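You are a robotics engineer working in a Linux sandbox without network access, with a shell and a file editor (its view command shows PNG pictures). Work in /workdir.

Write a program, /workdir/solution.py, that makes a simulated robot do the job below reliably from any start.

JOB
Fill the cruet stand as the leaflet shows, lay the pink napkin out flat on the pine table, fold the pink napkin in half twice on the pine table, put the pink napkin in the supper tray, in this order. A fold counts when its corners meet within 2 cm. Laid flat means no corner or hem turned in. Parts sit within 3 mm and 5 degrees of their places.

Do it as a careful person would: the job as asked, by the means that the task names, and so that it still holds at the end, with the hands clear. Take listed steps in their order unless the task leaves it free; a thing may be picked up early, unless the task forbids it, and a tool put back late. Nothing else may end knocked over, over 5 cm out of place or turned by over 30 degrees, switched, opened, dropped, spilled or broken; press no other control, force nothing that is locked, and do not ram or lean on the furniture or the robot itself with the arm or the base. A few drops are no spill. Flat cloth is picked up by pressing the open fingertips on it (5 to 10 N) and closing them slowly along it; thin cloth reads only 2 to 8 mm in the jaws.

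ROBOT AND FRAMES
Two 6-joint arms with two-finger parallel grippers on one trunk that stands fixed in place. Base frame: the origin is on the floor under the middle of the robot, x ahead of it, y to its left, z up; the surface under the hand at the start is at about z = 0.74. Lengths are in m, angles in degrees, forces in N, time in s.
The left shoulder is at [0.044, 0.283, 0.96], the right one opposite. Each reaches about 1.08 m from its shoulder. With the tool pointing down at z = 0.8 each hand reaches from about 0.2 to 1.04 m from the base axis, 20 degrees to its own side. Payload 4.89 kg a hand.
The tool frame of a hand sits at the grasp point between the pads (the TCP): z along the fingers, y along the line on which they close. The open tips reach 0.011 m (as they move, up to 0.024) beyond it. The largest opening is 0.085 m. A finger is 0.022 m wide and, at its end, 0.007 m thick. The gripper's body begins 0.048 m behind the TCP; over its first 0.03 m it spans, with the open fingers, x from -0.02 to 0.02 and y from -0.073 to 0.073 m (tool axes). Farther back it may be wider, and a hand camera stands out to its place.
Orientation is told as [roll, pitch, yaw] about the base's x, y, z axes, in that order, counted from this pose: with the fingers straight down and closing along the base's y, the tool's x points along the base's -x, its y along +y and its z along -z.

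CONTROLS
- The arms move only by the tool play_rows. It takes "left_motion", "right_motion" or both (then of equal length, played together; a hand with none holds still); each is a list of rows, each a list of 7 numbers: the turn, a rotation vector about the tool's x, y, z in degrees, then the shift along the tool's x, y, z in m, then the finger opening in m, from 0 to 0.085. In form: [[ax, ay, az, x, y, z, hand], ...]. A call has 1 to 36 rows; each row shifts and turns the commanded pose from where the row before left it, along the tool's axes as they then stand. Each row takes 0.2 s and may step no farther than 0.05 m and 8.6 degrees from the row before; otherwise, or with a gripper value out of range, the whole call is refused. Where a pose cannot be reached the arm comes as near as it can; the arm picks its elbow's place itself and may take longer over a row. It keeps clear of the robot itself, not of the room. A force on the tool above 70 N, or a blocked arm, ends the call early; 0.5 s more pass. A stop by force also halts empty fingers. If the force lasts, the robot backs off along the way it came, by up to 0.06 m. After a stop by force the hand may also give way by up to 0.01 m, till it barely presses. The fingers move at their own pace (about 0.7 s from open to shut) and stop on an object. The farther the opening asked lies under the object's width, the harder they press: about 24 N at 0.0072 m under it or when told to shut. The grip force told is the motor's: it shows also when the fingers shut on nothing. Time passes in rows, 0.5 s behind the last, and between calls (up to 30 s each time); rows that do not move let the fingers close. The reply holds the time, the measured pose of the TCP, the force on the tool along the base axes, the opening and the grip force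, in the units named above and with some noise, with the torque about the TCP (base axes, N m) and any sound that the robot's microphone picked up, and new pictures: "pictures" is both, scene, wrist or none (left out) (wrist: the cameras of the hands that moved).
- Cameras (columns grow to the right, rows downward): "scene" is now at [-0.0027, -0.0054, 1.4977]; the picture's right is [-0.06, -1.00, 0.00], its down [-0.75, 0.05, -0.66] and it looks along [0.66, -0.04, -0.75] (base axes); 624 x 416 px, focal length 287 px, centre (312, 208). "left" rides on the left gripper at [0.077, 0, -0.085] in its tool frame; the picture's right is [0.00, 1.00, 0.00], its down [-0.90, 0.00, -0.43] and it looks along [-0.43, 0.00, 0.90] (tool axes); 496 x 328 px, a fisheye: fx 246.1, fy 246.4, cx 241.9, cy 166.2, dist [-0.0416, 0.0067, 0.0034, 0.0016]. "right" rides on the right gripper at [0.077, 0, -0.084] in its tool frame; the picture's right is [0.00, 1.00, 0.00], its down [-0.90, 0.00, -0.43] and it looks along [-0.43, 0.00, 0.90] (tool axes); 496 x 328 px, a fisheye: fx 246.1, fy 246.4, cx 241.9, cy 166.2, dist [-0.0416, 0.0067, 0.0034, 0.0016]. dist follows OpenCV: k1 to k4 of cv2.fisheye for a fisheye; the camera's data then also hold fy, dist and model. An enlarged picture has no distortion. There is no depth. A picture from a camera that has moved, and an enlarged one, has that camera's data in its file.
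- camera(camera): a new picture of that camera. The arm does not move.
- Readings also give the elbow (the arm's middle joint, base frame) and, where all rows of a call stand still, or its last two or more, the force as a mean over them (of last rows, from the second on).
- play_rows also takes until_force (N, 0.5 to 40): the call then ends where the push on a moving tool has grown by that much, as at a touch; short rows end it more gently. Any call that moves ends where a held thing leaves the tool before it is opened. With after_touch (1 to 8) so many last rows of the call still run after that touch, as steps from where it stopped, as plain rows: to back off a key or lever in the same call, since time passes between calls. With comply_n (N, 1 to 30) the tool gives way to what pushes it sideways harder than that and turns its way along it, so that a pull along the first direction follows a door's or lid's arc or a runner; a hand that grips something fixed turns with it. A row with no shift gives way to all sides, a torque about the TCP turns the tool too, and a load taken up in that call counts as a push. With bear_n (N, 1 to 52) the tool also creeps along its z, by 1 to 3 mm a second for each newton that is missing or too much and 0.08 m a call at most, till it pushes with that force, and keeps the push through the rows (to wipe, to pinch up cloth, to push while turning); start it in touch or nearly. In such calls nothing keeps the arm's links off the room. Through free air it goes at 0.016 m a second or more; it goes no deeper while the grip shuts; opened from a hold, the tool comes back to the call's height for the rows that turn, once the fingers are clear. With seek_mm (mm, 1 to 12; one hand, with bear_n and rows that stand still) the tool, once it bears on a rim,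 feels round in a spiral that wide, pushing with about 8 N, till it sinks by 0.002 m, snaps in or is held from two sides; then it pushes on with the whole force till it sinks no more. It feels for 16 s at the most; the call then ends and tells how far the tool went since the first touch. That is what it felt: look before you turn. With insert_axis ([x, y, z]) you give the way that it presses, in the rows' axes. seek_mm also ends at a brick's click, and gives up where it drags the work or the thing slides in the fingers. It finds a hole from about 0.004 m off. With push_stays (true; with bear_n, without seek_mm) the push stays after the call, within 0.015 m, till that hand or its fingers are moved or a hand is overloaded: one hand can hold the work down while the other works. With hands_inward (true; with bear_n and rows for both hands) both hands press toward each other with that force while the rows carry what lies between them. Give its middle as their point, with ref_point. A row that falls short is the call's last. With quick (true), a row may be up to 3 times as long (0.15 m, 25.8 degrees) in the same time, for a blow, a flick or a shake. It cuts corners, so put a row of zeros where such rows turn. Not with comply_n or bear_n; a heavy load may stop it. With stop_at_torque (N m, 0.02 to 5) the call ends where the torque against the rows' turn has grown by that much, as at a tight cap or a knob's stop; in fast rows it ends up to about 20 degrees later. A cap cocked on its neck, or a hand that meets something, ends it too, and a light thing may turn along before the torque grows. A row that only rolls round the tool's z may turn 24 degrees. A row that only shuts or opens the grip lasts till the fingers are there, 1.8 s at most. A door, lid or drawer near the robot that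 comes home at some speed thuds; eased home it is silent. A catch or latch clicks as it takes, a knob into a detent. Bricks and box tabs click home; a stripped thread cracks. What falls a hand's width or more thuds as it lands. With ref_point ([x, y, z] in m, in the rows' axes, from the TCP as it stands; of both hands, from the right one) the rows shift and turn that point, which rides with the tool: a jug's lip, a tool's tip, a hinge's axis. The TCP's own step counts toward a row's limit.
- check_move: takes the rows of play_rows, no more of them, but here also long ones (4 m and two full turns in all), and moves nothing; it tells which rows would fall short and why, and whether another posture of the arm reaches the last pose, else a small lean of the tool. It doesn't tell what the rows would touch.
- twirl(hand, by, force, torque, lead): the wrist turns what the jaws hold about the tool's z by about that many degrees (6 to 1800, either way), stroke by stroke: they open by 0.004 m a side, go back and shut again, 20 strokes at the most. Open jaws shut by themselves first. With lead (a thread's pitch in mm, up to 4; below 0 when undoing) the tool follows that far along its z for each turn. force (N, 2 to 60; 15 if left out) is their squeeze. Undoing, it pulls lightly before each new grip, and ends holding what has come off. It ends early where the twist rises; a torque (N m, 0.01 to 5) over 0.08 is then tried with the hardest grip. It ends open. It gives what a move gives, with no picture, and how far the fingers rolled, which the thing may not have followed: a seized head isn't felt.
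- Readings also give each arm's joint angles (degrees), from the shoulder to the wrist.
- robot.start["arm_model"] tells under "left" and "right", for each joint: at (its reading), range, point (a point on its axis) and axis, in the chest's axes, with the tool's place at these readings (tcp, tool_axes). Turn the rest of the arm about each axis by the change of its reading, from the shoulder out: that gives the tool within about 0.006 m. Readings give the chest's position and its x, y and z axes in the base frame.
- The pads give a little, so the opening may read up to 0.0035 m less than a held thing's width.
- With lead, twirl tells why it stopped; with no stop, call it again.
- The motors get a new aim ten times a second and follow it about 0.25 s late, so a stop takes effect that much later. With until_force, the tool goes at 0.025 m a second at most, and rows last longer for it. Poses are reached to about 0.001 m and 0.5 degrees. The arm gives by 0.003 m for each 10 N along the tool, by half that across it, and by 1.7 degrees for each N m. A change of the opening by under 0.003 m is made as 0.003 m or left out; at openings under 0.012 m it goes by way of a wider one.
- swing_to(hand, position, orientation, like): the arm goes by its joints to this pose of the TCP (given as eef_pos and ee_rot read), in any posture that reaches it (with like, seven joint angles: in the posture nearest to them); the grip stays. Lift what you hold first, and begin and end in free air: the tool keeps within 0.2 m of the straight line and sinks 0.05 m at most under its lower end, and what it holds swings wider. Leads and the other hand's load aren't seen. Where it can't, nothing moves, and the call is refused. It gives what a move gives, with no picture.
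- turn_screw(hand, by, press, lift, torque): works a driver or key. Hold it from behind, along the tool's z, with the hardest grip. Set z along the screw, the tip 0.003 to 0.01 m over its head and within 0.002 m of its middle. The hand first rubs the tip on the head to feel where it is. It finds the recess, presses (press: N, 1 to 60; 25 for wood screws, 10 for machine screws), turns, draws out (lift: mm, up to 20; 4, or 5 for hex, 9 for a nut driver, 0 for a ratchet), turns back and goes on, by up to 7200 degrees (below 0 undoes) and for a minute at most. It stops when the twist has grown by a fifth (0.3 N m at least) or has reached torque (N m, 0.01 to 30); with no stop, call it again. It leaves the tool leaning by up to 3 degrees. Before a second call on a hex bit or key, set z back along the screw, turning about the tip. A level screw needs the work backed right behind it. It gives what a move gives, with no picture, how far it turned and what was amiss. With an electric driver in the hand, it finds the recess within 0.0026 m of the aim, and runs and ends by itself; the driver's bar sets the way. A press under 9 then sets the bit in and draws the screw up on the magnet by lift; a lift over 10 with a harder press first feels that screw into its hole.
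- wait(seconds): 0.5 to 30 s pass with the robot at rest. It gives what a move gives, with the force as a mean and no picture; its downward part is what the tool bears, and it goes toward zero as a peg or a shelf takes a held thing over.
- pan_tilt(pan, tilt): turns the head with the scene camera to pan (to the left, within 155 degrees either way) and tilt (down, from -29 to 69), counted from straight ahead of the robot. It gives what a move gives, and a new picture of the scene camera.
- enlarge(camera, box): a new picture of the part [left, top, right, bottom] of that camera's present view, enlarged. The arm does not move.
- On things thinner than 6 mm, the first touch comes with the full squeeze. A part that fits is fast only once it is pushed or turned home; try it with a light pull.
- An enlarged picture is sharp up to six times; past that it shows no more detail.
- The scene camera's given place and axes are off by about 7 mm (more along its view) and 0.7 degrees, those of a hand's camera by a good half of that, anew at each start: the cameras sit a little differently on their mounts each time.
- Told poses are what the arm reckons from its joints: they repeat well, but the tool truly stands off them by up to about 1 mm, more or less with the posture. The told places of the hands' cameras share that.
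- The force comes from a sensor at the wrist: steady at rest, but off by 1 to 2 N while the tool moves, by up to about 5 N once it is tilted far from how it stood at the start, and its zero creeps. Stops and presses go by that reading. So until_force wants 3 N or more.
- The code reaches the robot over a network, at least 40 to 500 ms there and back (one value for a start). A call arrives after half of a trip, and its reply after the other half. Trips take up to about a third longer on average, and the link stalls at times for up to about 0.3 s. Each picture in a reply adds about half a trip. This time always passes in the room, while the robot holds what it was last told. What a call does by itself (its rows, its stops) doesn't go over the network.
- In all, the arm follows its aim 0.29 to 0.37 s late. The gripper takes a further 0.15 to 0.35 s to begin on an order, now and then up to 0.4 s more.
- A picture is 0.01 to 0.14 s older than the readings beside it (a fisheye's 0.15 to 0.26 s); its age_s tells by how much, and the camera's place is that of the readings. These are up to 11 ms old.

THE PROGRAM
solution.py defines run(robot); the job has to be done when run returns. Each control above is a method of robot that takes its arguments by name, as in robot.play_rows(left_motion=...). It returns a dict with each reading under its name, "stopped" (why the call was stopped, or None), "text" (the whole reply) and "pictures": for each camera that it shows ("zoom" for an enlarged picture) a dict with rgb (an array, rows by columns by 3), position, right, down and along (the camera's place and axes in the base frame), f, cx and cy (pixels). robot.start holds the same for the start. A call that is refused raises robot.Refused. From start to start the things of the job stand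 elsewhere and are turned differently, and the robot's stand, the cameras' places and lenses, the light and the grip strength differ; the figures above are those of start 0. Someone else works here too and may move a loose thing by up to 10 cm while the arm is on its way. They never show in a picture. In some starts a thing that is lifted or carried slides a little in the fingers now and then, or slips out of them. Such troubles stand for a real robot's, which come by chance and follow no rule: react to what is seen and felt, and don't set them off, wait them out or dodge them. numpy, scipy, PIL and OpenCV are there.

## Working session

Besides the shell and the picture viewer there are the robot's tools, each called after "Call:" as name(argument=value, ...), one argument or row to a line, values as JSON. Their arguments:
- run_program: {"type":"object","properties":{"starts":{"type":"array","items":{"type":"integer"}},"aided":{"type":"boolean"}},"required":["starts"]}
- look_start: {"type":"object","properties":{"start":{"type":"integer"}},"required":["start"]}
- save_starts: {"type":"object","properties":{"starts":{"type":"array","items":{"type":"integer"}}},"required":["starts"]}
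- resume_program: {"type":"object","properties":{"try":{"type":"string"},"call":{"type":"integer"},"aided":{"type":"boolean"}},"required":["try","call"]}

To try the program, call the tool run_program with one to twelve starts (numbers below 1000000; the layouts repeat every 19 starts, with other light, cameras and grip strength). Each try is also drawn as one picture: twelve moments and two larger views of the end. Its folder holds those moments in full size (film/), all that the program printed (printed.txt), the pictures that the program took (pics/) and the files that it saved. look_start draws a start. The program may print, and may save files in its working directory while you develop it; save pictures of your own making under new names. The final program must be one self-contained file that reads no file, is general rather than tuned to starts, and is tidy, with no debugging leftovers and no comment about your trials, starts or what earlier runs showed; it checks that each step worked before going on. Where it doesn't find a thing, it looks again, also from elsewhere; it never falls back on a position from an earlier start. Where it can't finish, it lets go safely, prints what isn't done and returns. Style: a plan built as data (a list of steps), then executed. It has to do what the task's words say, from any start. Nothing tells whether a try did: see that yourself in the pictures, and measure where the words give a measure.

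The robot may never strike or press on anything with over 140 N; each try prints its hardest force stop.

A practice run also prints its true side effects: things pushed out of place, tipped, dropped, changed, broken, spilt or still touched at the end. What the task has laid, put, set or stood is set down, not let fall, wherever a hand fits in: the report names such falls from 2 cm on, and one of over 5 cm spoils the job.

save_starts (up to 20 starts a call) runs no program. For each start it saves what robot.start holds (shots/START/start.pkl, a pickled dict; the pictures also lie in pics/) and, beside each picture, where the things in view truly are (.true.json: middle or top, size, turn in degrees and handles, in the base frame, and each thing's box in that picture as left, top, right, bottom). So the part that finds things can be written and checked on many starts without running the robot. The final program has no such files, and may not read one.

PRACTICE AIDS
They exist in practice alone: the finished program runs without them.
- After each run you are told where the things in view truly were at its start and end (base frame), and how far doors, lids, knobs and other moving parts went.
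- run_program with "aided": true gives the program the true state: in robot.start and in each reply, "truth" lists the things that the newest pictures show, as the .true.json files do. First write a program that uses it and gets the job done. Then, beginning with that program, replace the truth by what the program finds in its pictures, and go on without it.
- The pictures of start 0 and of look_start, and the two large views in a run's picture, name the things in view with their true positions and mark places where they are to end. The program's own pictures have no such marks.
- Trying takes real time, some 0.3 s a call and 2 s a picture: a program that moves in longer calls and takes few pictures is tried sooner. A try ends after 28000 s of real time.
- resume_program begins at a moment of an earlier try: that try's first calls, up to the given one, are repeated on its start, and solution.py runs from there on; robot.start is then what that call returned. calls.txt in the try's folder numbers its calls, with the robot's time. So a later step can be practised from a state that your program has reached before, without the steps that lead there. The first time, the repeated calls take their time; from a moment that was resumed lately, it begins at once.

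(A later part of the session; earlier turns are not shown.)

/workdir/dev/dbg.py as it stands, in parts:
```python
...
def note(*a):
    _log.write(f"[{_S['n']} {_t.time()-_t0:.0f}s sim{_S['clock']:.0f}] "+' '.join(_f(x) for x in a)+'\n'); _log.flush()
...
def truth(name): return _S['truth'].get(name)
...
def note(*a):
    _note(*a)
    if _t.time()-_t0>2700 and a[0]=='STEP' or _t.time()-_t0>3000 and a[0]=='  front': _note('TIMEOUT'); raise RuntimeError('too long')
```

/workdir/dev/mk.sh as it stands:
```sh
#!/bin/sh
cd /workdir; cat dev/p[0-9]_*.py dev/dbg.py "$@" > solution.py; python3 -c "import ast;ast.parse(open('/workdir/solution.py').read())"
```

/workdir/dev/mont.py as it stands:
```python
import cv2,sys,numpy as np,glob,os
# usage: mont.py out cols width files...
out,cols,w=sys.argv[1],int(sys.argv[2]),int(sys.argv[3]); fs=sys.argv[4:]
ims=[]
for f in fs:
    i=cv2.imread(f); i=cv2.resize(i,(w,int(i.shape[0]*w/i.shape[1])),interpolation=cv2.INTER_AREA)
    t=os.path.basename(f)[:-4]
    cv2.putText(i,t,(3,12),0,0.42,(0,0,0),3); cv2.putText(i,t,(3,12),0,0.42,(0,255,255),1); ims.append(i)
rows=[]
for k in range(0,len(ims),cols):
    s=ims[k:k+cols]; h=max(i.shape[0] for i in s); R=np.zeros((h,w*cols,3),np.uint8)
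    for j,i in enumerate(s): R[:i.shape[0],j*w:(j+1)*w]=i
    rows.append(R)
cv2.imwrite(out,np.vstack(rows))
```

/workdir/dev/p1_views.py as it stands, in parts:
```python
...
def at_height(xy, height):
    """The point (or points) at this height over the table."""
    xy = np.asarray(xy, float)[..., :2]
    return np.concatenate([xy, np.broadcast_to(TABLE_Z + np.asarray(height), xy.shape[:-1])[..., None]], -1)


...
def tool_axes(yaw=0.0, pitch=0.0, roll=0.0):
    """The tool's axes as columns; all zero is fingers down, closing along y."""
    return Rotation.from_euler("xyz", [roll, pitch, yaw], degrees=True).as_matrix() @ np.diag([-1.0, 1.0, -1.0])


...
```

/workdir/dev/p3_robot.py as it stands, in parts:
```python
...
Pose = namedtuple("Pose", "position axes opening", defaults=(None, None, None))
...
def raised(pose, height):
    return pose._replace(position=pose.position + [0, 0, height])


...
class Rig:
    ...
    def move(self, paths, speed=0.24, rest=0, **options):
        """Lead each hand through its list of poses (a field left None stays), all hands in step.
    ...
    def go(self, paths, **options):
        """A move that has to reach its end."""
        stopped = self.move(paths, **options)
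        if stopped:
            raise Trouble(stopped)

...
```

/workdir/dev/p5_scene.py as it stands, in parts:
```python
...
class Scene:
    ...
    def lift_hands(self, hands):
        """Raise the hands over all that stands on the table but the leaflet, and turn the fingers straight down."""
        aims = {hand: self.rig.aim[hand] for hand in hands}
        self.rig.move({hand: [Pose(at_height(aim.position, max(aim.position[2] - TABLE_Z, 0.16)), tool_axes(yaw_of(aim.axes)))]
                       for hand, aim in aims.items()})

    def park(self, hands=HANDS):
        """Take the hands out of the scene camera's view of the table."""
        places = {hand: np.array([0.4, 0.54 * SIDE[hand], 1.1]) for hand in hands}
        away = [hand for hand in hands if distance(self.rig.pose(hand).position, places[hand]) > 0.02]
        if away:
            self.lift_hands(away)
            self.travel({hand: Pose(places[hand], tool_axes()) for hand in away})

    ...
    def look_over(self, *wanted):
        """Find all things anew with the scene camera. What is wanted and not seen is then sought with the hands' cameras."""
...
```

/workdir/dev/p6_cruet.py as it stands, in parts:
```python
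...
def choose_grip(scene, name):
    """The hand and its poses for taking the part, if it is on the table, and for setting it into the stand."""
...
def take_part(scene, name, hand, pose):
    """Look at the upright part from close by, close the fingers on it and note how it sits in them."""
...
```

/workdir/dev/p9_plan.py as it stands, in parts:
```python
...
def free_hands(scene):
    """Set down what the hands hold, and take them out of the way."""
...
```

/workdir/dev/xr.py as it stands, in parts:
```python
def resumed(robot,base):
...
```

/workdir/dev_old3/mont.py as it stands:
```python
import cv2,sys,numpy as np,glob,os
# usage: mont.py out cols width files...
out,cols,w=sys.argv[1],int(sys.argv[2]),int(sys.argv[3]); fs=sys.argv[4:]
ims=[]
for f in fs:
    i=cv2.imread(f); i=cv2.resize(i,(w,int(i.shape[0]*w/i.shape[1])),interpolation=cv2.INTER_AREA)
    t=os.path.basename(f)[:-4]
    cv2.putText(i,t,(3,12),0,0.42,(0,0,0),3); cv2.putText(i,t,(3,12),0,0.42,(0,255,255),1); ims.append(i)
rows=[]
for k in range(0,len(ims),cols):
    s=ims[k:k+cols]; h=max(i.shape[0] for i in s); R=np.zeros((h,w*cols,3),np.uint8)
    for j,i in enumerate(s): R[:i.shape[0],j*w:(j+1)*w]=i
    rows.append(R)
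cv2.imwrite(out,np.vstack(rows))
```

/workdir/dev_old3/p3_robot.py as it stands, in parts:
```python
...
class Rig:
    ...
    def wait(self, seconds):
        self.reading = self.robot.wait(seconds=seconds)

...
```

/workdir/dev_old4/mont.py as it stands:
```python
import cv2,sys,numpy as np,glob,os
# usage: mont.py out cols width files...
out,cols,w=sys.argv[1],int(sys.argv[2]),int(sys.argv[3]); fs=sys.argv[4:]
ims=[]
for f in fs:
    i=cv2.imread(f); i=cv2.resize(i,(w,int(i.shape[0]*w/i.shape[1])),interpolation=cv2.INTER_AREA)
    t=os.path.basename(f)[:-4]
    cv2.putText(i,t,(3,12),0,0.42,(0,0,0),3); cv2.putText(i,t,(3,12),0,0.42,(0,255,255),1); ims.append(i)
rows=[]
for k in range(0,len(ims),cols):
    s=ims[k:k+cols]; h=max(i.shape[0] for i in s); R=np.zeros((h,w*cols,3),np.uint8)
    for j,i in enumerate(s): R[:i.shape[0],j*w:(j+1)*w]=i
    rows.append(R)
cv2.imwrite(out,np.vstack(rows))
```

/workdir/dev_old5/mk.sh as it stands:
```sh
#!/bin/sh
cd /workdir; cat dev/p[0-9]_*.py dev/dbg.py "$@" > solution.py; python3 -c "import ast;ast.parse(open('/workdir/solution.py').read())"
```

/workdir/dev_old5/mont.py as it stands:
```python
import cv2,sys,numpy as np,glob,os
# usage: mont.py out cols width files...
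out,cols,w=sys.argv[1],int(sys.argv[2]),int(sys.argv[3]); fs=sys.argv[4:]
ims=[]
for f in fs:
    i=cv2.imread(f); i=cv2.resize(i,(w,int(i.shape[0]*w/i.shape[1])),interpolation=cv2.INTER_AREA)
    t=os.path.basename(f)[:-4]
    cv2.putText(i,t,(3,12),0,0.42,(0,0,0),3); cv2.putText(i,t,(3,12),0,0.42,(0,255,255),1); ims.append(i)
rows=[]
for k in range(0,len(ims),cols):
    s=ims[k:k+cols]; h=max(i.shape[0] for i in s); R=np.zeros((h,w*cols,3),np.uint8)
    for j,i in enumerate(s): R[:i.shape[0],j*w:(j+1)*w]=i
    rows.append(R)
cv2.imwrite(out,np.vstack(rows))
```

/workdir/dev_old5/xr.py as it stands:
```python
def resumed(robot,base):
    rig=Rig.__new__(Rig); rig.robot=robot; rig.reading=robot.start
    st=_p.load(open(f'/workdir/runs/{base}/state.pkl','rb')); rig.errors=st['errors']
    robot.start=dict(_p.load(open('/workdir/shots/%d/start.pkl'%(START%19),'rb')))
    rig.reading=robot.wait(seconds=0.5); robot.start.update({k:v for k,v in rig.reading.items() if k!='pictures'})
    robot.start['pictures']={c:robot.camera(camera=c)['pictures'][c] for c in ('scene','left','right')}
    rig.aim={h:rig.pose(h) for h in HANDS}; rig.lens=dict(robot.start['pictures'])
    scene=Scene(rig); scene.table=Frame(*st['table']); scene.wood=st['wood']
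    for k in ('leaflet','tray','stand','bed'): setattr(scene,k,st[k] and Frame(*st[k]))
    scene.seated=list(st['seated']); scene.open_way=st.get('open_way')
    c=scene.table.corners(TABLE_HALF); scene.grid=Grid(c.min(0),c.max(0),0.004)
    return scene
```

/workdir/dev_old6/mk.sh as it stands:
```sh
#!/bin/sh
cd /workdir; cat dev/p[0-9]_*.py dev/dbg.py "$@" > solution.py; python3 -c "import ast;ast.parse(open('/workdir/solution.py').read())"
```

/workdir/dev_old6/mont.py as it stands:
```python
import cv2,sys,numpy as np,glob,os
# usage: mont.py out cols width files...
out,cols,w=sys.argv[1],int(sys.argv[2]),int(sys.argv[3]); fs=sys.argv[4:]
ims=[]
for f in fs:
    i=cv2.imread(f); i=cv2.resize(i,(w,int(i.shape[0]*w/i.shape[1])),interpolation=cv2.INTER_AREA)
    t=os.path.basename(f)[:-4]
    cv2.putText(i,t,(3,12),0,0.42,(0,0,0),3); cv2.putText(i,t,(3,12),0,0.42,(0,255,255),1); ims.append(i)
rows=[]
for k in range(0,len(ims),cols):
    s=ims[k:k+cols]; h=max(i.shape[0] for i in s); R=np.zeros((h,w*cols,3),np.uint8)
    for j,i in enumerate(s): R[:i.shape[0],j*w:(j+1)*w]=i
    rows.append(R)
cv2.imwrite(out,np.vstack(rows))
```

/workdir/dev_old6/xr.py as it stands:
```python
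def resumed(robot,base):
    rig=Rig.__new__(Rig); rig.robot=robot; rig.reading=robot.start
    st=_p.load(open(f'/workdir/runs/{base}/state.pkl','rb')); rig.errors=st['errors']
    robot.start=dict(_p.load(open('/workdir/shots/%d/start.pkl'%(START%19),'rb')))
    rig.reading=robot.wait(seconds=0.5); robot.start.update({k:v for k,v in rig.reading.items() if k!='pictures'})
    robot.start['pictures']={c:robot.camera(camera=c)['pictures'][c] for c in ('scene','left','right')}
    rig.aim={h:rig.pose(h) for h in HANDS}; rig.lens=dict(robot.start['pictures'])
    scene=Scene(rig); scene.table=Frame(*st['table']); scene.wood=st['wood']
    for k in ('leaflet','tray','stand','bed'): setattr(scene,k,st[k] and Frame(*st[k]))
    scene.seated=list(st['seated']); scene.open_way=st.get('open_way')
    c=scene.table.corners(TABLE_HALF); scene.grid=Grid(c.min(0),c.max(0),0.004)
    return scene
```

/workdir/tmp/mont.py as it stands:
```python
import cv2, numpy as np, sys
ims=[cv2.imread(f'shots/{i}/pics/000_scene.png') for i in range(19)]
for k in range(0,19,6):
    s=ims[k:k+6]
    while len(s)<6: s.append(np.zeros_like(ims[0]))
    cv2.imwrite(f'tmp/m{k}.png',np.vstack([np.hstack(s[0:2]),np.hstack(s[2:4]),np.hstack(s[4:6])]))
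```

```bash
cd /workdir; sed -n 20,45p runs/060_start13/moves.txt | cut -c1-200; python3 dev/mont.py tmp/m.png 4 400 $(ls runs/060_start13/pics/*zoom.png | tail -12) $(ls runs/060_start13/film/* | tail -4)
```

```text
right_ee_rot: [0.2, -0.2, -0.2]
right_contact_force: [-0.9, 0.7, -1.3]
right_mean force: [-0.74, 0.74, -1.0]
right_moment: [-0.07, -0.12, 0.0]
right_gripper_width: 0.0852
right_grip_force: 0.1
right_joint angles: [-41.6, -22.0, 0.0, 113.7, 91.8, 89.7, -41.5]
right_elbow: [-0.054, -0.309, 1.3539]
left joints allow a turn about the tool's z of: [190.0, -150.0]
chest position: [-0.0, -0.0001, 0.9601]
chest axes: [[1.0, 0.0, 0.0], [0.0, 1.0, 0.0], [0.0, 0.0, 1.0]]
head pan, tilt: [-3.5, 49.0]
['stopped', 'text', 'clock', 'left_eef_pos', 'left_ee_rot', 'left_contact_force', 'left_mean force', 'left_moment', 'left_gripper_width', 'left_grip_force', 'left_joint angles', 'left_elbow', 'right_e
9 t332.9 enlarge camera=left box=[195, 93, 290, 182]  
10 t335.5 play_rows left_motion=1 L [0.5717, 0.1249, 0.8949] [0.1, 0.0, 0.0] F[-0.5, -0.1, 0.4] w0.034 g0.0 
11 t336.8 play_rows left_motion=1 L [0.5717, 0.1249, 0.8698] [0.1, 0.1, 0.0] F[0.2, -0.5, 0.8] w0.034 g0.1 
12 t341.5 play_rows left_motion=2 until_force=4 L [0.5715, 0.1239, 0.7776] [0.1, 0.0, 0.0] F[0.0, -0.4, 0.8] w0.034 g0.0 
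13 t343.4 play_rows left_motion=1 L [0.5715, 0.124, 0.7778] [-0.5, 0.1, 0.0] F[0.1, -0.5, 1.3] w0.0136 g36.1 
14 t344.6 play_rows left_motion=1 L [0.5715, 0.124, 0.7778] [-0.5, 0.1, 0.0] F[0.1, -0.4, 1.3] w0.0136 g35.9 
15 t344.6 enlarge camera=left box=[178, 142, 317, 262]  
16 t347.0 play_rows left_motion=3 L [0.5714, 0.1249, 0.8973] [-0.4, 0.1, 0.0] F[0.0, -0.8, -0.2] w0.0136 g36.1 
17 t348.3 play_rows left_motion=1 L [0.5803, 0.1498, 0.8796] [-0.5, 0.1, 0.0] F[-0.5, -0.9, 0.3] w0.0136 g35.9 
18 t350.2 play_rows left_motion=1 L [0.5803, 0.1496, 0.8796] [-0.4, 0.1, 0.0] F[-0.6, -0.7, 0.6] w0.0503 g0.1 
19 t352.6 wait seconds=1.5 L [0.5803, 0.1496, 0.8795] [-0.4, 0.1, 0.0] F[-0.5, -1.0, 0.5] w0.0503 g0.0 R [0.3986, -0.54, 1.1004] [0.2, -0.2, -0.2] F[0.8, 0.5, -0.8] w0.0852 g0.1 
20 t353.9 play_rows left_motion=1 L [0.5799, 0.1497, 0.899] [-0.4, 0.1, 0.0] F[0.2, -0.6, -0.4] w0.0503 g0.0 
21 t355.2 play_rows left_motion=1 L [0.5798, 0.1497, 0.8998] [-0.4, 0.1, 0.0] F[-0.2, -0.6, -0.6] w0.0503 g0.0 
```

View /workdir/tmp/m.png

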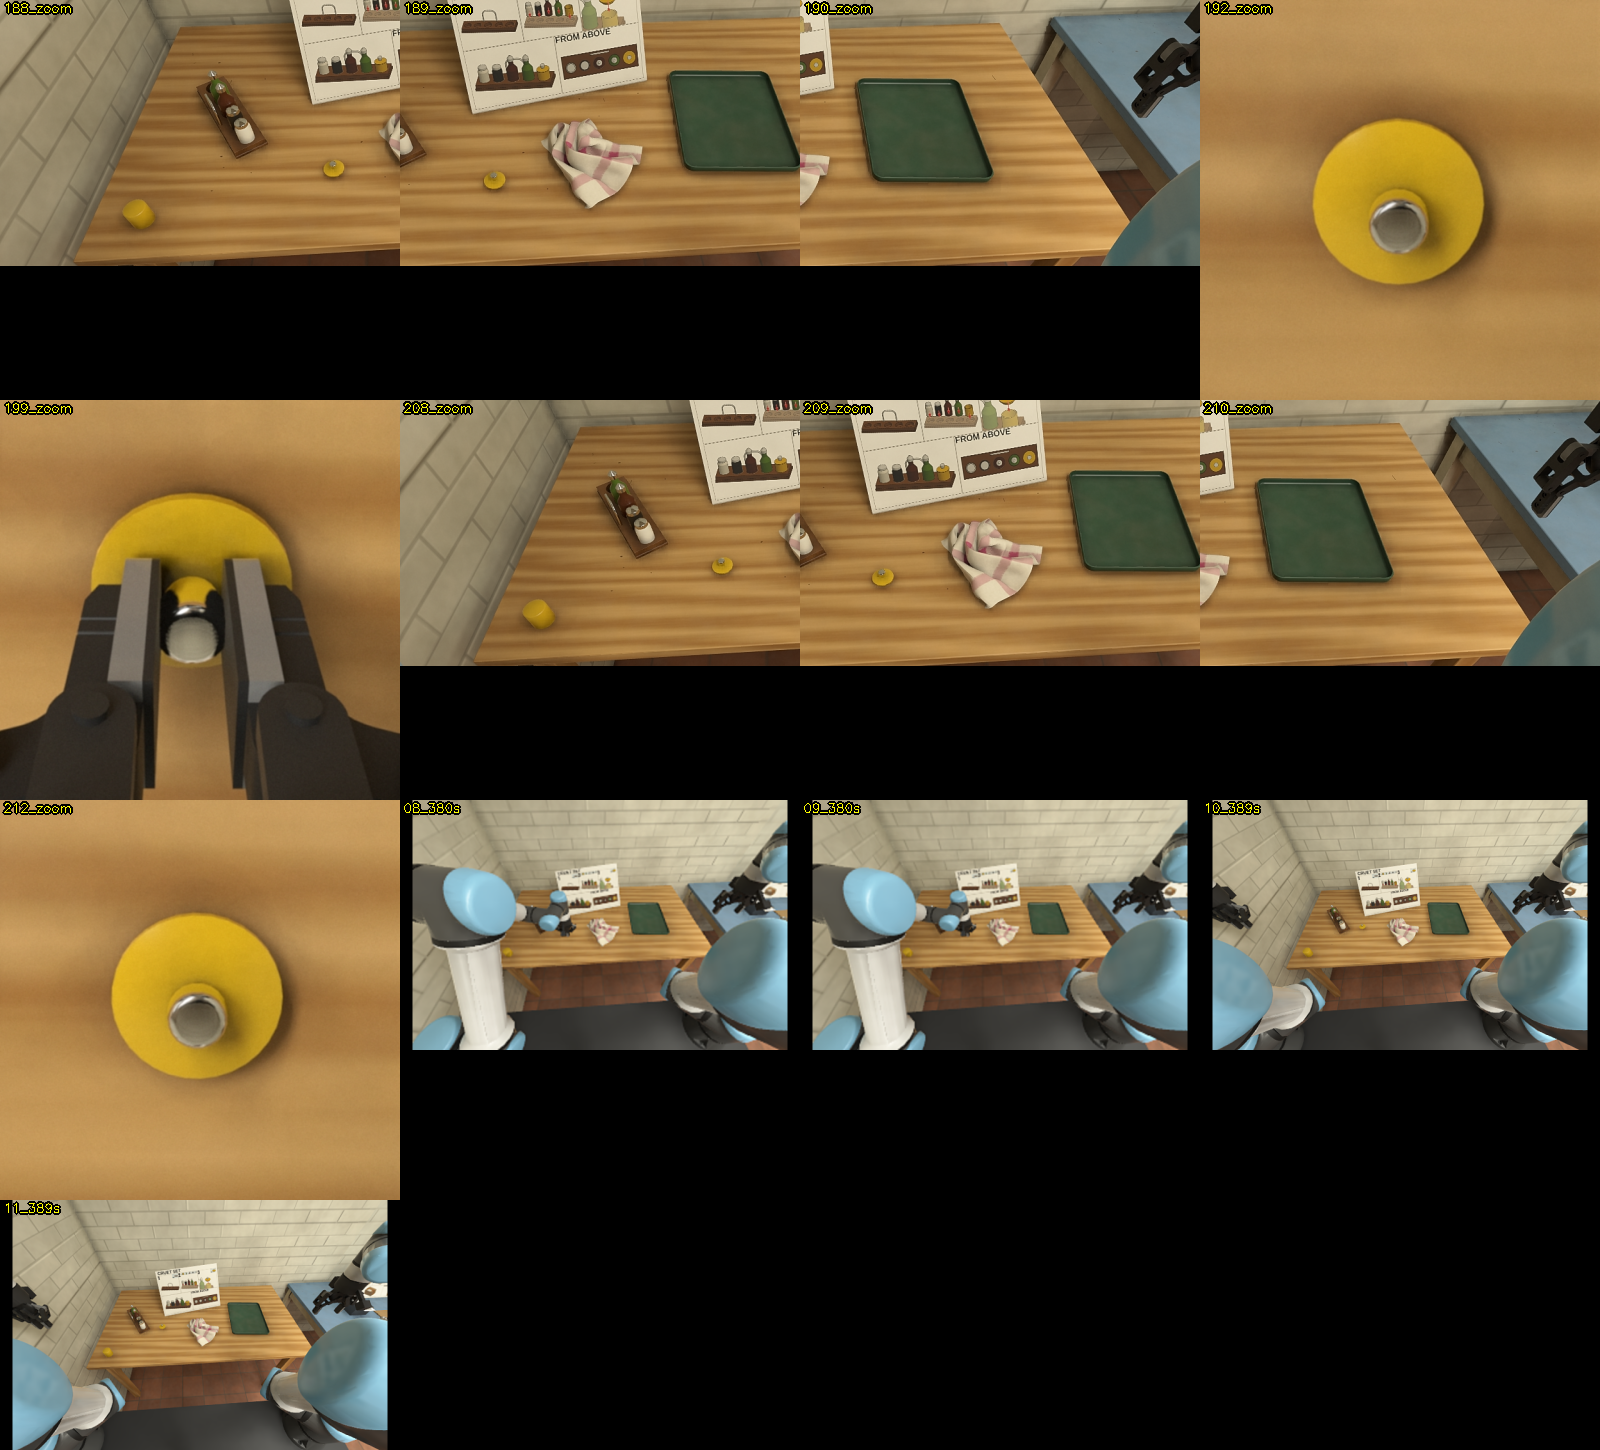

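```bash
cd /workdir; cat > dev/x15.py <<'E'
def _run(robot):
    scene=resumed(robot,'058_start13'); rig=scene.rig
    name='mustard lid'
    for k,(tilt,v) in enumerate([(8,0.1),(15,0.15),(15,0.15),(25,0),(35,0.1),(45,0.1),(60,0),(75,0),(80,0.1)]):
        scene.look_over(name); note('LID',k,truth(name))
        hand,taking,_=choose_grip(scene,name)
        try: take_part(scene,name,hand,taking)
        except Trouble as t:
            note('stop',t); free_hands(scene); scene.ruled_out[name]=[]
            if 'where it was' in str(t): break
            continue
        top=Pose(at_height([0.58,0.15],0.14),tool_axes(0,-min(tilt,80) if tilt<50 else tilt))
        rig.go({hand:[raised(rig.aim[hand],0.12)]}); rig.go({hand:[top]})
        rig.move({hand:[top._replace(position=top.position+[0,v*0.6,0],opening=0.05)]},speed=0.1)
        scene.hold=None; rig.robot.wait(seconds=1.5); scene.lift_hands([hand])
    scene.park(); note('LID',truth(name))
E
sh dev/mk.sh dev/xr.py dev/x15.py
```

```text
(no output)
```

Call:
resume_program(
  try="058_start13",
  call=150,
  aided=true,
)

```text
start 13: the program ran to its end; ended at 513 s after 97 calls; force stops 0; side effects: none; picture: runs/061_start13/film.png
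truly, at the start (base frame, m): cruet stand middle [0.74, 0.368, 0.779], turned 32.0 degrees; salt pot middle [0.658, 0.21, 0.773], turned -3.0 degrees; pepper pot middle [0.473, 0.244, 0.773], turned -36.0 degrees; vinegar bottle middle [0.572, 0.472, 0.789], turned -13.0 degrees; oil bottle middle [0.463, 0.382, 0.789], turned -51.0 degrees; mustard pot middle [0.466, 0.123, 0.761], turned 125.0 degrees; mustard lid middle [0.572, 0.126, 0.753], turned 80.0 degrees; pink napkin middle [0.629, -0.057, 0.759], its own corners [[0.625, 0.011, 0.746], [0.701, -0.057, 0.741], [0.617, -0.174, 0.741], [0.5, -0.049, 0.741]], 27% lying open; pine table top [0.75, -0.07, 0.74], turned -90.0 degrees; supper tray top [0.714, -0.387, 0.744], turned -94.0 degrees; supper tray middle [0.714, -0.387, 0.749], turned -94.0 degrees; cruet leaflet middle [0.904, 0.001, 0.873], turned -78.0 degrees
truly, at the end (base frame, m):
```

```bash
cd /workdir; grep -v "  tray\|  stand \|find mustard pot" runs/061_start13/log.txt | cut -c1-250
```

```text
[0 0s sim0] cwd /workdir/runs/061_start13
[7 12s sim323]   find mustard lid [(0.78, [571, 126], ''), (0.54, [499, 500], '')]
[7 12s sim323] LID 0 None
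[9 20s sim333] look mustard lid [0.5715 0.1251 0.74  ] 1
[14 31s sim345] grip mustard lid 0.0136
[15 32s sim345] held mustard lid [0.5714 0.1246 0.74  ] 0.8571 [0, -1, 0]
[25 52s sim359]   find mustard lid [(0.79, [589, 174], ''), (0.54, [499, 500], '')]
[25 53s sim359] LID 1 None
[27 59s sim368] look mustard lid [0.5891 0.1739 0.74  ] 1
[32 69s sim379] grip mustard lid 0
[32 69s sim379] stop the fingers did not close on the mustard lid
[39 84s sim389]   find mustard lid [(0.78, [673, 220], ''), (0.54, [499, 500], '')]
[39 84s sim389] LID 2 None
[41 91s sim398] look mustard lid [0.6736 0.2177 0.74  ] 1
[46 102s sim409] grip mustard lid 0.0139
[47 104s sim409] held mustard lid [0.6737 0.2174 0.74  ] 0.9412 [0, 0, 0]
[57 130s sim426]   find mustard lid [(0.78, [567, 164], ''), (0.54, [499, 500], '')]
[57 130s sim426] LID 3 None
[59 138s sim434] look mustard lid [0.5662 0.1624 0.74  ] 1
[64 148s sim446] grip mustard lid 0.0136
[65 150s sim446] held mustard lid [0.5663 0.1624 0.74  ] 0.8529 [0, 0, 0]
[75 170s sim462]   find mustard lid [(0.79, [565, 154], ''), (0.54, [499, 500], '')]
[75 170s sim462] LID 4 None
[77 176s sim471] look mustard lid [0.5651 0.1527 0.74  ] 1
[82 186s sim482] grip mustard lid 0.0136
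[83 187s sim482] held mustard lid [0.5649 0.1528 0.74  ] 0.8529 [0, 0, 0]
[93 209s sim499]   find mustard lid [(0.61, [511, 174], ''), (0.53, [475, 476], '')]
[93 209s sim499] LID 5 None
[95 216s sim507] look mustard lid [0.5098 0.1714 0.74  ] 0.4833
[95 216s sim507] stop the mustard lid is not where it was
[97 221s sim513] LID None
[97 221s sim513] END
```

```bash
cd /workdir; cat dev/p7_cloth.py; cat dev/p2_calib.py
```

```text
# ---------------------------------------------------------------- seeing the napkin

NAPKIN, STRIPE_WIDTH = 0.312, 0.018
CLOTH_CELL = 0.001

# inward: the unit vector that halves the corner; merit: over OPEN_CORNER for a true corner that lies open.
Corner = namedtuple("Corner", "tip inward merit")
OPEN_CORNER = 0.45


def meeting_point(first, second):
    """Where the straight lines through two sets of points cross."""
    normals = [np.linalg.svd(points - points.mean(0))[2][1] for points in (first, second)]
    if abs(np.linalg.det(normals)) < 0.3:
        return (first[0] + second[0]) / 2
    return np.linalg.solve(normals, [normal @ points.mean(0) for normal, points in zip(normals, (first, second))])


class Cloth:
    """The napkin from above: its patch on a fine map, its outline in steps of 1 mm, and its corners."""

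    def __init__(self, view, grid, mask, pink):
        self.view, self.grid, self.mask, self.pink = view, grid, mask, pink
        self.area = float(mask.sum()) * grid.cell ** 2
        self.centre = grid.xy[mask].mean(0)
        contour = max(cv2.findContours(mask.astype(np.uint8), cv2.RETR_EXTERNAL, cv2.CHAIN_APPROX_NONE)[0], key=len)
        points = ndimage.gaussian_filter1d(grid.places(contour[:, 0]), 1.5, axis=0, mode="wrap")
        if cv2.contourArea(points.astype(np.float32), oriented=True) < 0:
            points = points[::-1]
        points = np.vstack([points, points[:1]])
        length = np.append(0, np.cumsum(np.linalg.norm(np.diff(points, axis=0), axis=1)))
        self.outline = np.column_stack([np.interp(np.arange(0, length[-1], 0.001), length, column) for column in points.T])
        self.corners = self._find_corners()

    def _stretch(self, start, first, last):
        """The outline from so many to so many mm beyond a point of it; counter-clockwise if they are positive."""
        return self.outline[(start + np.arange(first, last, np.sign(last - first))) % len(self.outline)]

    def _angles(self, span):
        ahead, behind = (np.roll(self.outline, shift, 0) - self.outline for shift in (-span, span))
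        return np.degrees(np.arctan2(behind[:, 1], behind[:, 0]) - np.arctan2(ahead[:, 1], ahead[:, 0])) % 360

    def _stripe_match(self, index, way):
        """How well the outline on one side of a point shows a hem's first stripe."""
        hem = self._stretch(index, 0, 110 * way)
        along = way * (self._stretch(index, 3 * way, 113 * way) - self._stretch(index, -3 * way, 107 * way))
        inside = hem + 0.005 * along[:, ::-1] * [-1, 1] / np.linalg.norm(along, axis=1, keepdims=True)
        pink = sample(self.pink, self.grid.pixels(inside))
        return float(max(pink[start:start + 12].mean() for start in range(46, 68)) - 2 * pink[6:40].mean() - 0.5 * pink[90:].mean())

    def _find_corners(self):
        near, far = self._angles(12), self._angles(40)
        blunt = (2 * near + far) / 3
        corners = []
        for index in np.flatnonzero((blunt == ndimage.minimum_filter1d(blunt, 41, mode="wrap")) & (blunt < 135)):
            sides = [self._stretch(index, 4 * way, 22 * way) for way in (1, -1)]
            tip = meeting_point(*sides)
            tip = tip if distance(tip, self.outline[index]) < 0.004 else self.outline[index]
            inward = unit(sum(unit(side[-1] - tip) for side in sides))
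            square = np.exp(-((near[index] - 93) / 35) ** 2 - ((far[index] - 86) / 35) ** 2)
            stripes = np.mean([max(self._stripe_match(index, way), 0.0) for way in (1, -1)])
            corners.append(Corner(tip, inward, float(0.4 * square + 0.3 * stripes + 0.3 * square * stripes)))
        return sorted(corners, key=lambda corner: -corner.merit)

    def quad(self):
        """The corners of the four straight lines that fit the outline: near left, near right, far right, far left."""
        centre, size, angle = cv2.minAreaRect(self.outline.astype(np.float32))
        turns = round(angle / 90)
        box, half = Frame(np.array(centre), angle - 90 * turns), np.array(size[::-1] if turns % 2 else size) / 2
        x, y = (box.to_local(self.outline) / half).T
        sides = [self.outline[(outward > 0) & (np.abs(along) < 0.7)] for outward, along in ((y, x), (-x, y), (-y, x), (x, y))]
        if min(map(len, sides)) < 5:
            return np.roll(box.corners(half), -1, 0)
        return np.array([meeting_point(*pair) for pair in zip(sides, sides[1:] + sides[:1])])

    def sides(self):
        """The lengths of the quad's near, right, far and left side."""
        quad = self.quad()
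        return np.linalg.norm(np.roll(quad, -1, 0) - quad, axis=1)

    def quad_corners(self):
        return [Corner(tip, unit(unit(after - tip) + unit(before - tip)), 1.0)
                for before, tip, after in zip(*(np.roll(self.quad(), shift, 0) for shift in (1, 0, -1)))]

    def first_stripe(self, side):
        """How far in from this side of the quad (0 is the near one, 1 the right) the first stripe runs along it."""
        start, end, after, before = np.roll(self.quad(), -side, 0)
        depths = np.arange(0.035, 0.105, 0.001)
        points = np.linspace(start, end, 40)[:, None] + depths[:, None] * unit(after + before - start - end)
        return float(depths[ndimage.gaussian_filter1d(sample(self.pink, self.grid.pixels(points)).mean(0), 5).argmax()])

    def is_creased_near(self, tip):
        """Whether a dark line runs across this corner, as where the top layer's corner is turned in. The stripes do not count."""
        logs, _ = self.view.from_above(self.grid, 0.002, np.log(self.view.rgb + 8))
        shade = cv2.GaussianBlur(logs[..., 0] + (logs[..., 0] - logs[..., 1]) / 3, (0, 0), 1.0)
        near = morph(self.mask, cv2.MORPH_ERODE, 5) & (np.linalg.norm(self.grid.xy - tip, axis=-1) < 0.06)
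        note("  crease", float(np.percentile(cv2.morphologyEx(shade, cv2.MORPH_BLACKHAT, disc(6))[near], 99)))
        return np.percentile(cv2.morphologyEx(shade, cv2.MORPH_BLACKHAT, disc(6))[near], 99) > 0.14

    def stray(self):
        """How far each point of the outline lies from the quad."""
        polygon = self.quad().astype(np.float32)
        return np.abs([cv2.pointPolygonTest(polygon, tuple(point), True) for point in self.outline])

    def front(self, yaw):
        """The two points, left and right, that lie farthest apart with room for a finger on the side that looks against this yaw."""
        frame, lanes = Frame(self.centre, yaw), np.arange(-0.22, 0.22, 0.002)
        depth, across = frame.to_local(self.outline).T
        within = np.abs(across - lanes[:, None]) < 0.002
        near, far = np.where(within, depth, 1.0).min(1), np.where(within, depth, -1.0).max(1)
        leading = np.flatnonzero((ndimage.maximum_filter1d(near, 29) < depth.min() + 0.025) & (far - near > 0.065))
        return frame.to_base(np.column_stack([near, lanes])[leading[[-1, 0]]] if len(leading) else np.zeros((2, 2)))

    def area_beside(self, other):
        """How much of this patch lies well outside another."""
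        covered = sample(morph(other.mask, cv2.MORPH_DILATE, 10).astype(np.float32), other.grid.pixels(self.grid.xy[self.mask]))
        return float(np.sum(covered < 0.5)) * self.grid.cell ** 2

    def is_folded(self, times, play):
        """Whether the outline is that of the napkin laid flat and then folded in half so many times."""
        wanted = NAPKIN / np.array([(1, 1), (1, 2), (2, 2)][times] * 2)
        misfit = min(np.abs(np.roll(self.sides(), turn) - wanted - 0.002).max() for turn in (0, 1))
        turned_in = max(np.linalg.norm(self.outline - tip, axis=1).min() for tip in self.quad())
        note("  shape?", times, mm(self.sides()), mm(np.percentile(self.stray(), [88, 100])), mm(turned_in))
        if times:
            return misfit < play and np.percentile(self.stray(), 88) < 0.7 * play
        return misfit < play and self.stray().max() < play and turned_in < play


def look_at_napkin(scene, around, reach=0.24):
    """The napkin as the scene camera sees it past the arms, or None."""
    rig = scene.rig
    view = rig.close_up("scene", box_around(around, reach))
    sight = Sight([view])
    grid = Grid.around(around, reach + 0.04, CLOTH_CELL)
    solids = [solid for hand in HANDS for solid in rig.arm_solids(hand) + hand_solids(rig.pose(hand), 0.004)]
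    solids += stand_contents(scene.stand, scene.seated) if scene.stand else []
    hidden, _ = view.from_above(grid, 0.002, covered_by(view, solids))
    allowed = scene.is_open_table(grid.xy) | scene.is_open_table(grid.xy + [0.02, 0.0])
    mask = cloth_mask(sight, grid, 0.002, allowed & (hidden < 0.5))
    cloth = None if mask is None else Cloth(view, grid, mask, sight.map(grid, ["pink"], 0.002))
    show_cloth(view, cloth)
    return cloth


def cloth_in_close_view(view, wood, grid):
    """The cells that are bluer than the wood round them, which glare makes paler in places."""
    tint, seen = view.from_above(grid, 0.002, log_colours(cv2.GaussianBlur(view.rgb, (0, 0), 0.6)) - wood)
    blue = cv2.GaussianBlur(tint[..., 2], (0, 0), 1.5)
    low = np.clip(cv2.erode(blue, disc(9)), 0.0, 0.2)
    high = np.clip(cv2.dilate(blue, disc(9)), low + 0.18, 0.45)
    return seen & (tint[..., 2] > np.maximum((low + high) / 2, 0.17)) & (tint[..., 1] > -0.36)


def sight_corner(scene, hand, corner, reach):
    """The napkin's corner within reach of this one, as the hand's camera sees it now; or None."""
    view, grid = scene.rig.picture(hand), Grid.around(corner.tip, reach + 0.05, CLOTH_CELL)
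    hidden, _ = view.from_above(grid, 0.002, covered_by(view, finger_solids(scene.rig.pose(hand))))
    pale = cloth_in_close_view(view, scene.wood[hand], grid) & (hidden < 0.5) & scene.is_open_table(grid.xy)
    labels, count = ndimage.label(morph(pale, cv2.MORPH_OPEN, 1))
    inside = np.linalg.norm(grid.xy - corner.tip - 0.03 * corner.inward, axis=-1) < 0.03
    amounts = ndimage.sum(inside, labels, np.arange(1, count + 1)) * grid.cell ** 2
    if not count or amounts.max() < 0.0002:
        show_corner(view, grid, None, corner, None)
        return None
    patch = Cloth(view, grid, ndimage.binary_fill_holes(labels == 1 + amounts.argmax()), np.zeros(grid.shape, np.float32))
    fitting = [found for found in patch.corners if distance(found.tip, corner.tip) < reach and found.inward @ corner.inward > 0.7]
    found = min(fitting, key=lambda found: found.tip @ corner.inward + 0.3 * distance(found.tip, corner.tip), default=None)
    show_corner(view, grid, patch, corner, found)
    return found


def colours_along(view, frame, first, last, height):
    """The depths from first to last along the frame's first axis, in steps of half a mm, and the colours there."""
    lane = Grid((first, -0.01), (last, 0.01), 0.0005)
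    return lane.xy[:, 0, 0], log_colours(sample(view.rgb, view.project(at_height(frame.to_base(lane.xy), height)))).mean(1)


def stripe_ahead(view, frame, height):
    """How far ahead of the frame's middle, along its first axis, the view shows a stripe run across."""
    depths, colours = colours_along(view, frame, 0.005, 0.085, height)
    width = int(STRIPE_WIDTH / 0.0005)
    pattern = np.concatenate([-np.ones(width // 3), np.full(width, 2 / 3), -np.ones(width // 3)])
    return depths[np.correlate(colours[:, 1], pattern).argmax() + len(pattern) // 2]


def overhang_at(view, edge):
    """How far out from this frame on the table's edge the view shows the napkin end."""
    depths, colours = colours_along(view, edge, -0.035, -0.002, 0.0)
    return -depths[np.linalg.norm(ndimage.gaussian_filter1d(colours, 2, axis=0, order=1), axis=1).argmax()]


# ---------------------------------------------------------------- colours and camera mounts

def log_colours(rgb):
    """Per pixel: brightness, redness and blueness, as logarithms, so that a colour cast only shifts them."""
    logs = np.log(np.asarray(rgb, np.float32) + 6.0)
    return np.stack([logs[..., 1], logs[..., 0] - logs[..., 1], logs[..., 2] - logs[..., 1]], -1)


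def wood_colour(colours):
    """The commonest warm colour among these, which is the pine table's."""
    colours = colours.reshape(-1, 3)
    warm = colours[(colours[:, 1] > 0.1) & (colours[:, 2] < -0.35) & (colours[:, 0] > 3.6)]
    if len(warm) < 50:
        return np.median(colours, 0)
    colour = np.median(warm, 0)
    for _ in range(3):
        colour = np.median(warm[np.argsort(np.linalg.norm((warm - colour) * [0.3, 1, 1], axis=1))[:len(warm) // 2]], 0)
    return colour.astype(np.float32)


def is_wood(tint):
    """tint: log colours less the table's."""
    return (np.abs(tint[..., 0]) < 0.5) & (np.abs(tint[..., 1] + 0.2 * tint[..., 0]) < 0.11) & (np.abs(tint[..., 2]) < 0.2)


def blur_within(image, mask, sigma):
    weight = mask.astype(np.float32)
    return cv2.GaussianBlur(image * weight, (0, 0), sigma) / np.maximum(cv2.GaussianBlur(weight, (0, 0), sigma), 1e-3)


def bare_wood(view, grid):
    """The brightness of the table as this view maps it, and the cells that show bare wood."""
    rgb, seen = view.from_above(grid)
    colours = log_colours(rgb)
    wood = seen & is_wood(colours - wood_colour(colours[seen][::11]))
    wood = seen & morph(wood, cv2.MORPH_CLOSE, 0.004 / grid.cell)
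    return colours[..., 0], morph(wood, cv2.MORPH_ERODE, 0.012 / grid.cell)


def grain_within(brightness, mask, cells):
    return blur_within(brightness, mask, cells) - blur_within(brightness, mask, 4 * cells)


def grain_map(views, grid):
    """The grain that these views show, and zero where they show none."""
    maps = [bare_wood(view, grid) for view in views]
    return sum(grain_within(brightness, mask, 1) * mask for brightness, mask in maps) / np.float32(np.maximum(sum(mask for _, mask in maps), 1))


def aim_on_grain(pictures, views, grid):
    """A first guess at the mount error of the camera that took the pictures, from the grain in views of other cameras."""
    known, reach, best = grain_map(views, grid), int(0.06 / grid.cell), (-np.inf, None)
    middle = at_height(grid.xy.mean((0, 1)), 0.0)
    for tilt, roll in itertools.product(np.linspace(-2.1, 2.1, 7), np.linspace(-1.6, 1.6, 5)):
        error = np.radians([tilt, 0, roll, 0, 0, 0])
        seen = [View(picture, error) for picture in pictures]
        score = cv2.matchTemplate(np.pad(grain_map(seen, grid), reach), known, cv2.TM_CCORR)
        shift = np.append(np.subtract(np.unravel_index(score.argmax(), score.shape), reach) * grid.cell, 0.0)
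        error[:3] += np.cross(unit(middle + shift - seen[0].position), unit(middle - seen[0].position)) @ seen[0].axes
        best = max(best, (score.max(), error), key=lambda option: option[0])
    return best[1]


def align_on_grain(pictures, errors, free, grid):
    """Adjust the mount errors of the cameras in free until all pictures show the same grain on the grid.

    pictures: list of (camera, picture). Returns the new errors and how well the worst camera then agrees (up to 1).
    """
    errors = {camera: error.copy() for camera, error in errors.items()}
    points = at_height(grid.xy, 0.0)
    prior = np.tile([1 / 0.008] * 3 + [1 / 0.005] * 3, len(free)) ** 2
    agreement = 0.0
    for fine in (0.006, 0.006, 0.004, 0.003, 0.002, 0.002, 0.002):
        views = [View(picture, errors[camera]) for camera, picture in pictures]
        brightness, masks = zip(*(bare_wood(view, grid) for view in views))
        normal, gradient = np.diag(prior), prior * np.concatenate([errors[camera] for camera in free])
        scores = {camera: [] for camera in free}
        for a, b in itertools.combinations(range(len(views)), 2):
            both = masks[a] & masks[b]
            if both.sum() < 1500 or not {pictures[a][0], pictures[b][0]} & set(free):
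                continue
            grains = [grain_within(brightness[i], both, fine / grid.cell) for i in (a, b)]
            used = morph(both, cv2.MORPH_ERODE, 2) & (np.indices(grid.shape).sum(0) % 3 == 0)
            if used.sum() < 300:
                continue
            grains = [grain / grain[used].std() for grain in grains]
            slope = np.stack(np.gradient((grains[0] + grains[1]) / 2, grid.cell), -1)[used]
            residual = (grains[0] - grains[1])[used]
            spread = 1.5 * np.median(np.abs(residual))
            jacobian = np.zeros((len(residual), len(prior)))
            for i, sign in ((a, 1), (b, -1)):
                if pictures[i][0] in free:
                    first = 6 * free.index(pictures[i][0])
                    jacobian[:, first:first + 6] -= sign * grain_shift(views[i], points[used], slope)
                    scores[pictures[i][0]].append(1 - spread ** 2 / 2)
            weight = 0.01 / (spread ** 2 + residual ** 2 / 4)
            normal += jacobian.T @ (jacobian * weight[:, None])
            gradient += jacobian.T @ (residual * weight)
        step = np.linalg.solve(normal, -gradient)
        for index, camera in enumerate(free):
            errors[camera] += step[6 * index:6 * index + 6]
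        agreement = min(np.median(values or [0.0]) for values in scores.values())
    return errors, agreement


def grain_shift(view, points, slope):
    """How far the mapped grain moves along its slope for each of the six mount errors."""
    rays = points - view.position
    pull = np.column_stack([slope, -(slope * rays[:, :2]).sum(1) / rays[:, 2]])
    return np.hstack([np.cross(rays, pull) @ view.axes, pull @ view.axes])
```

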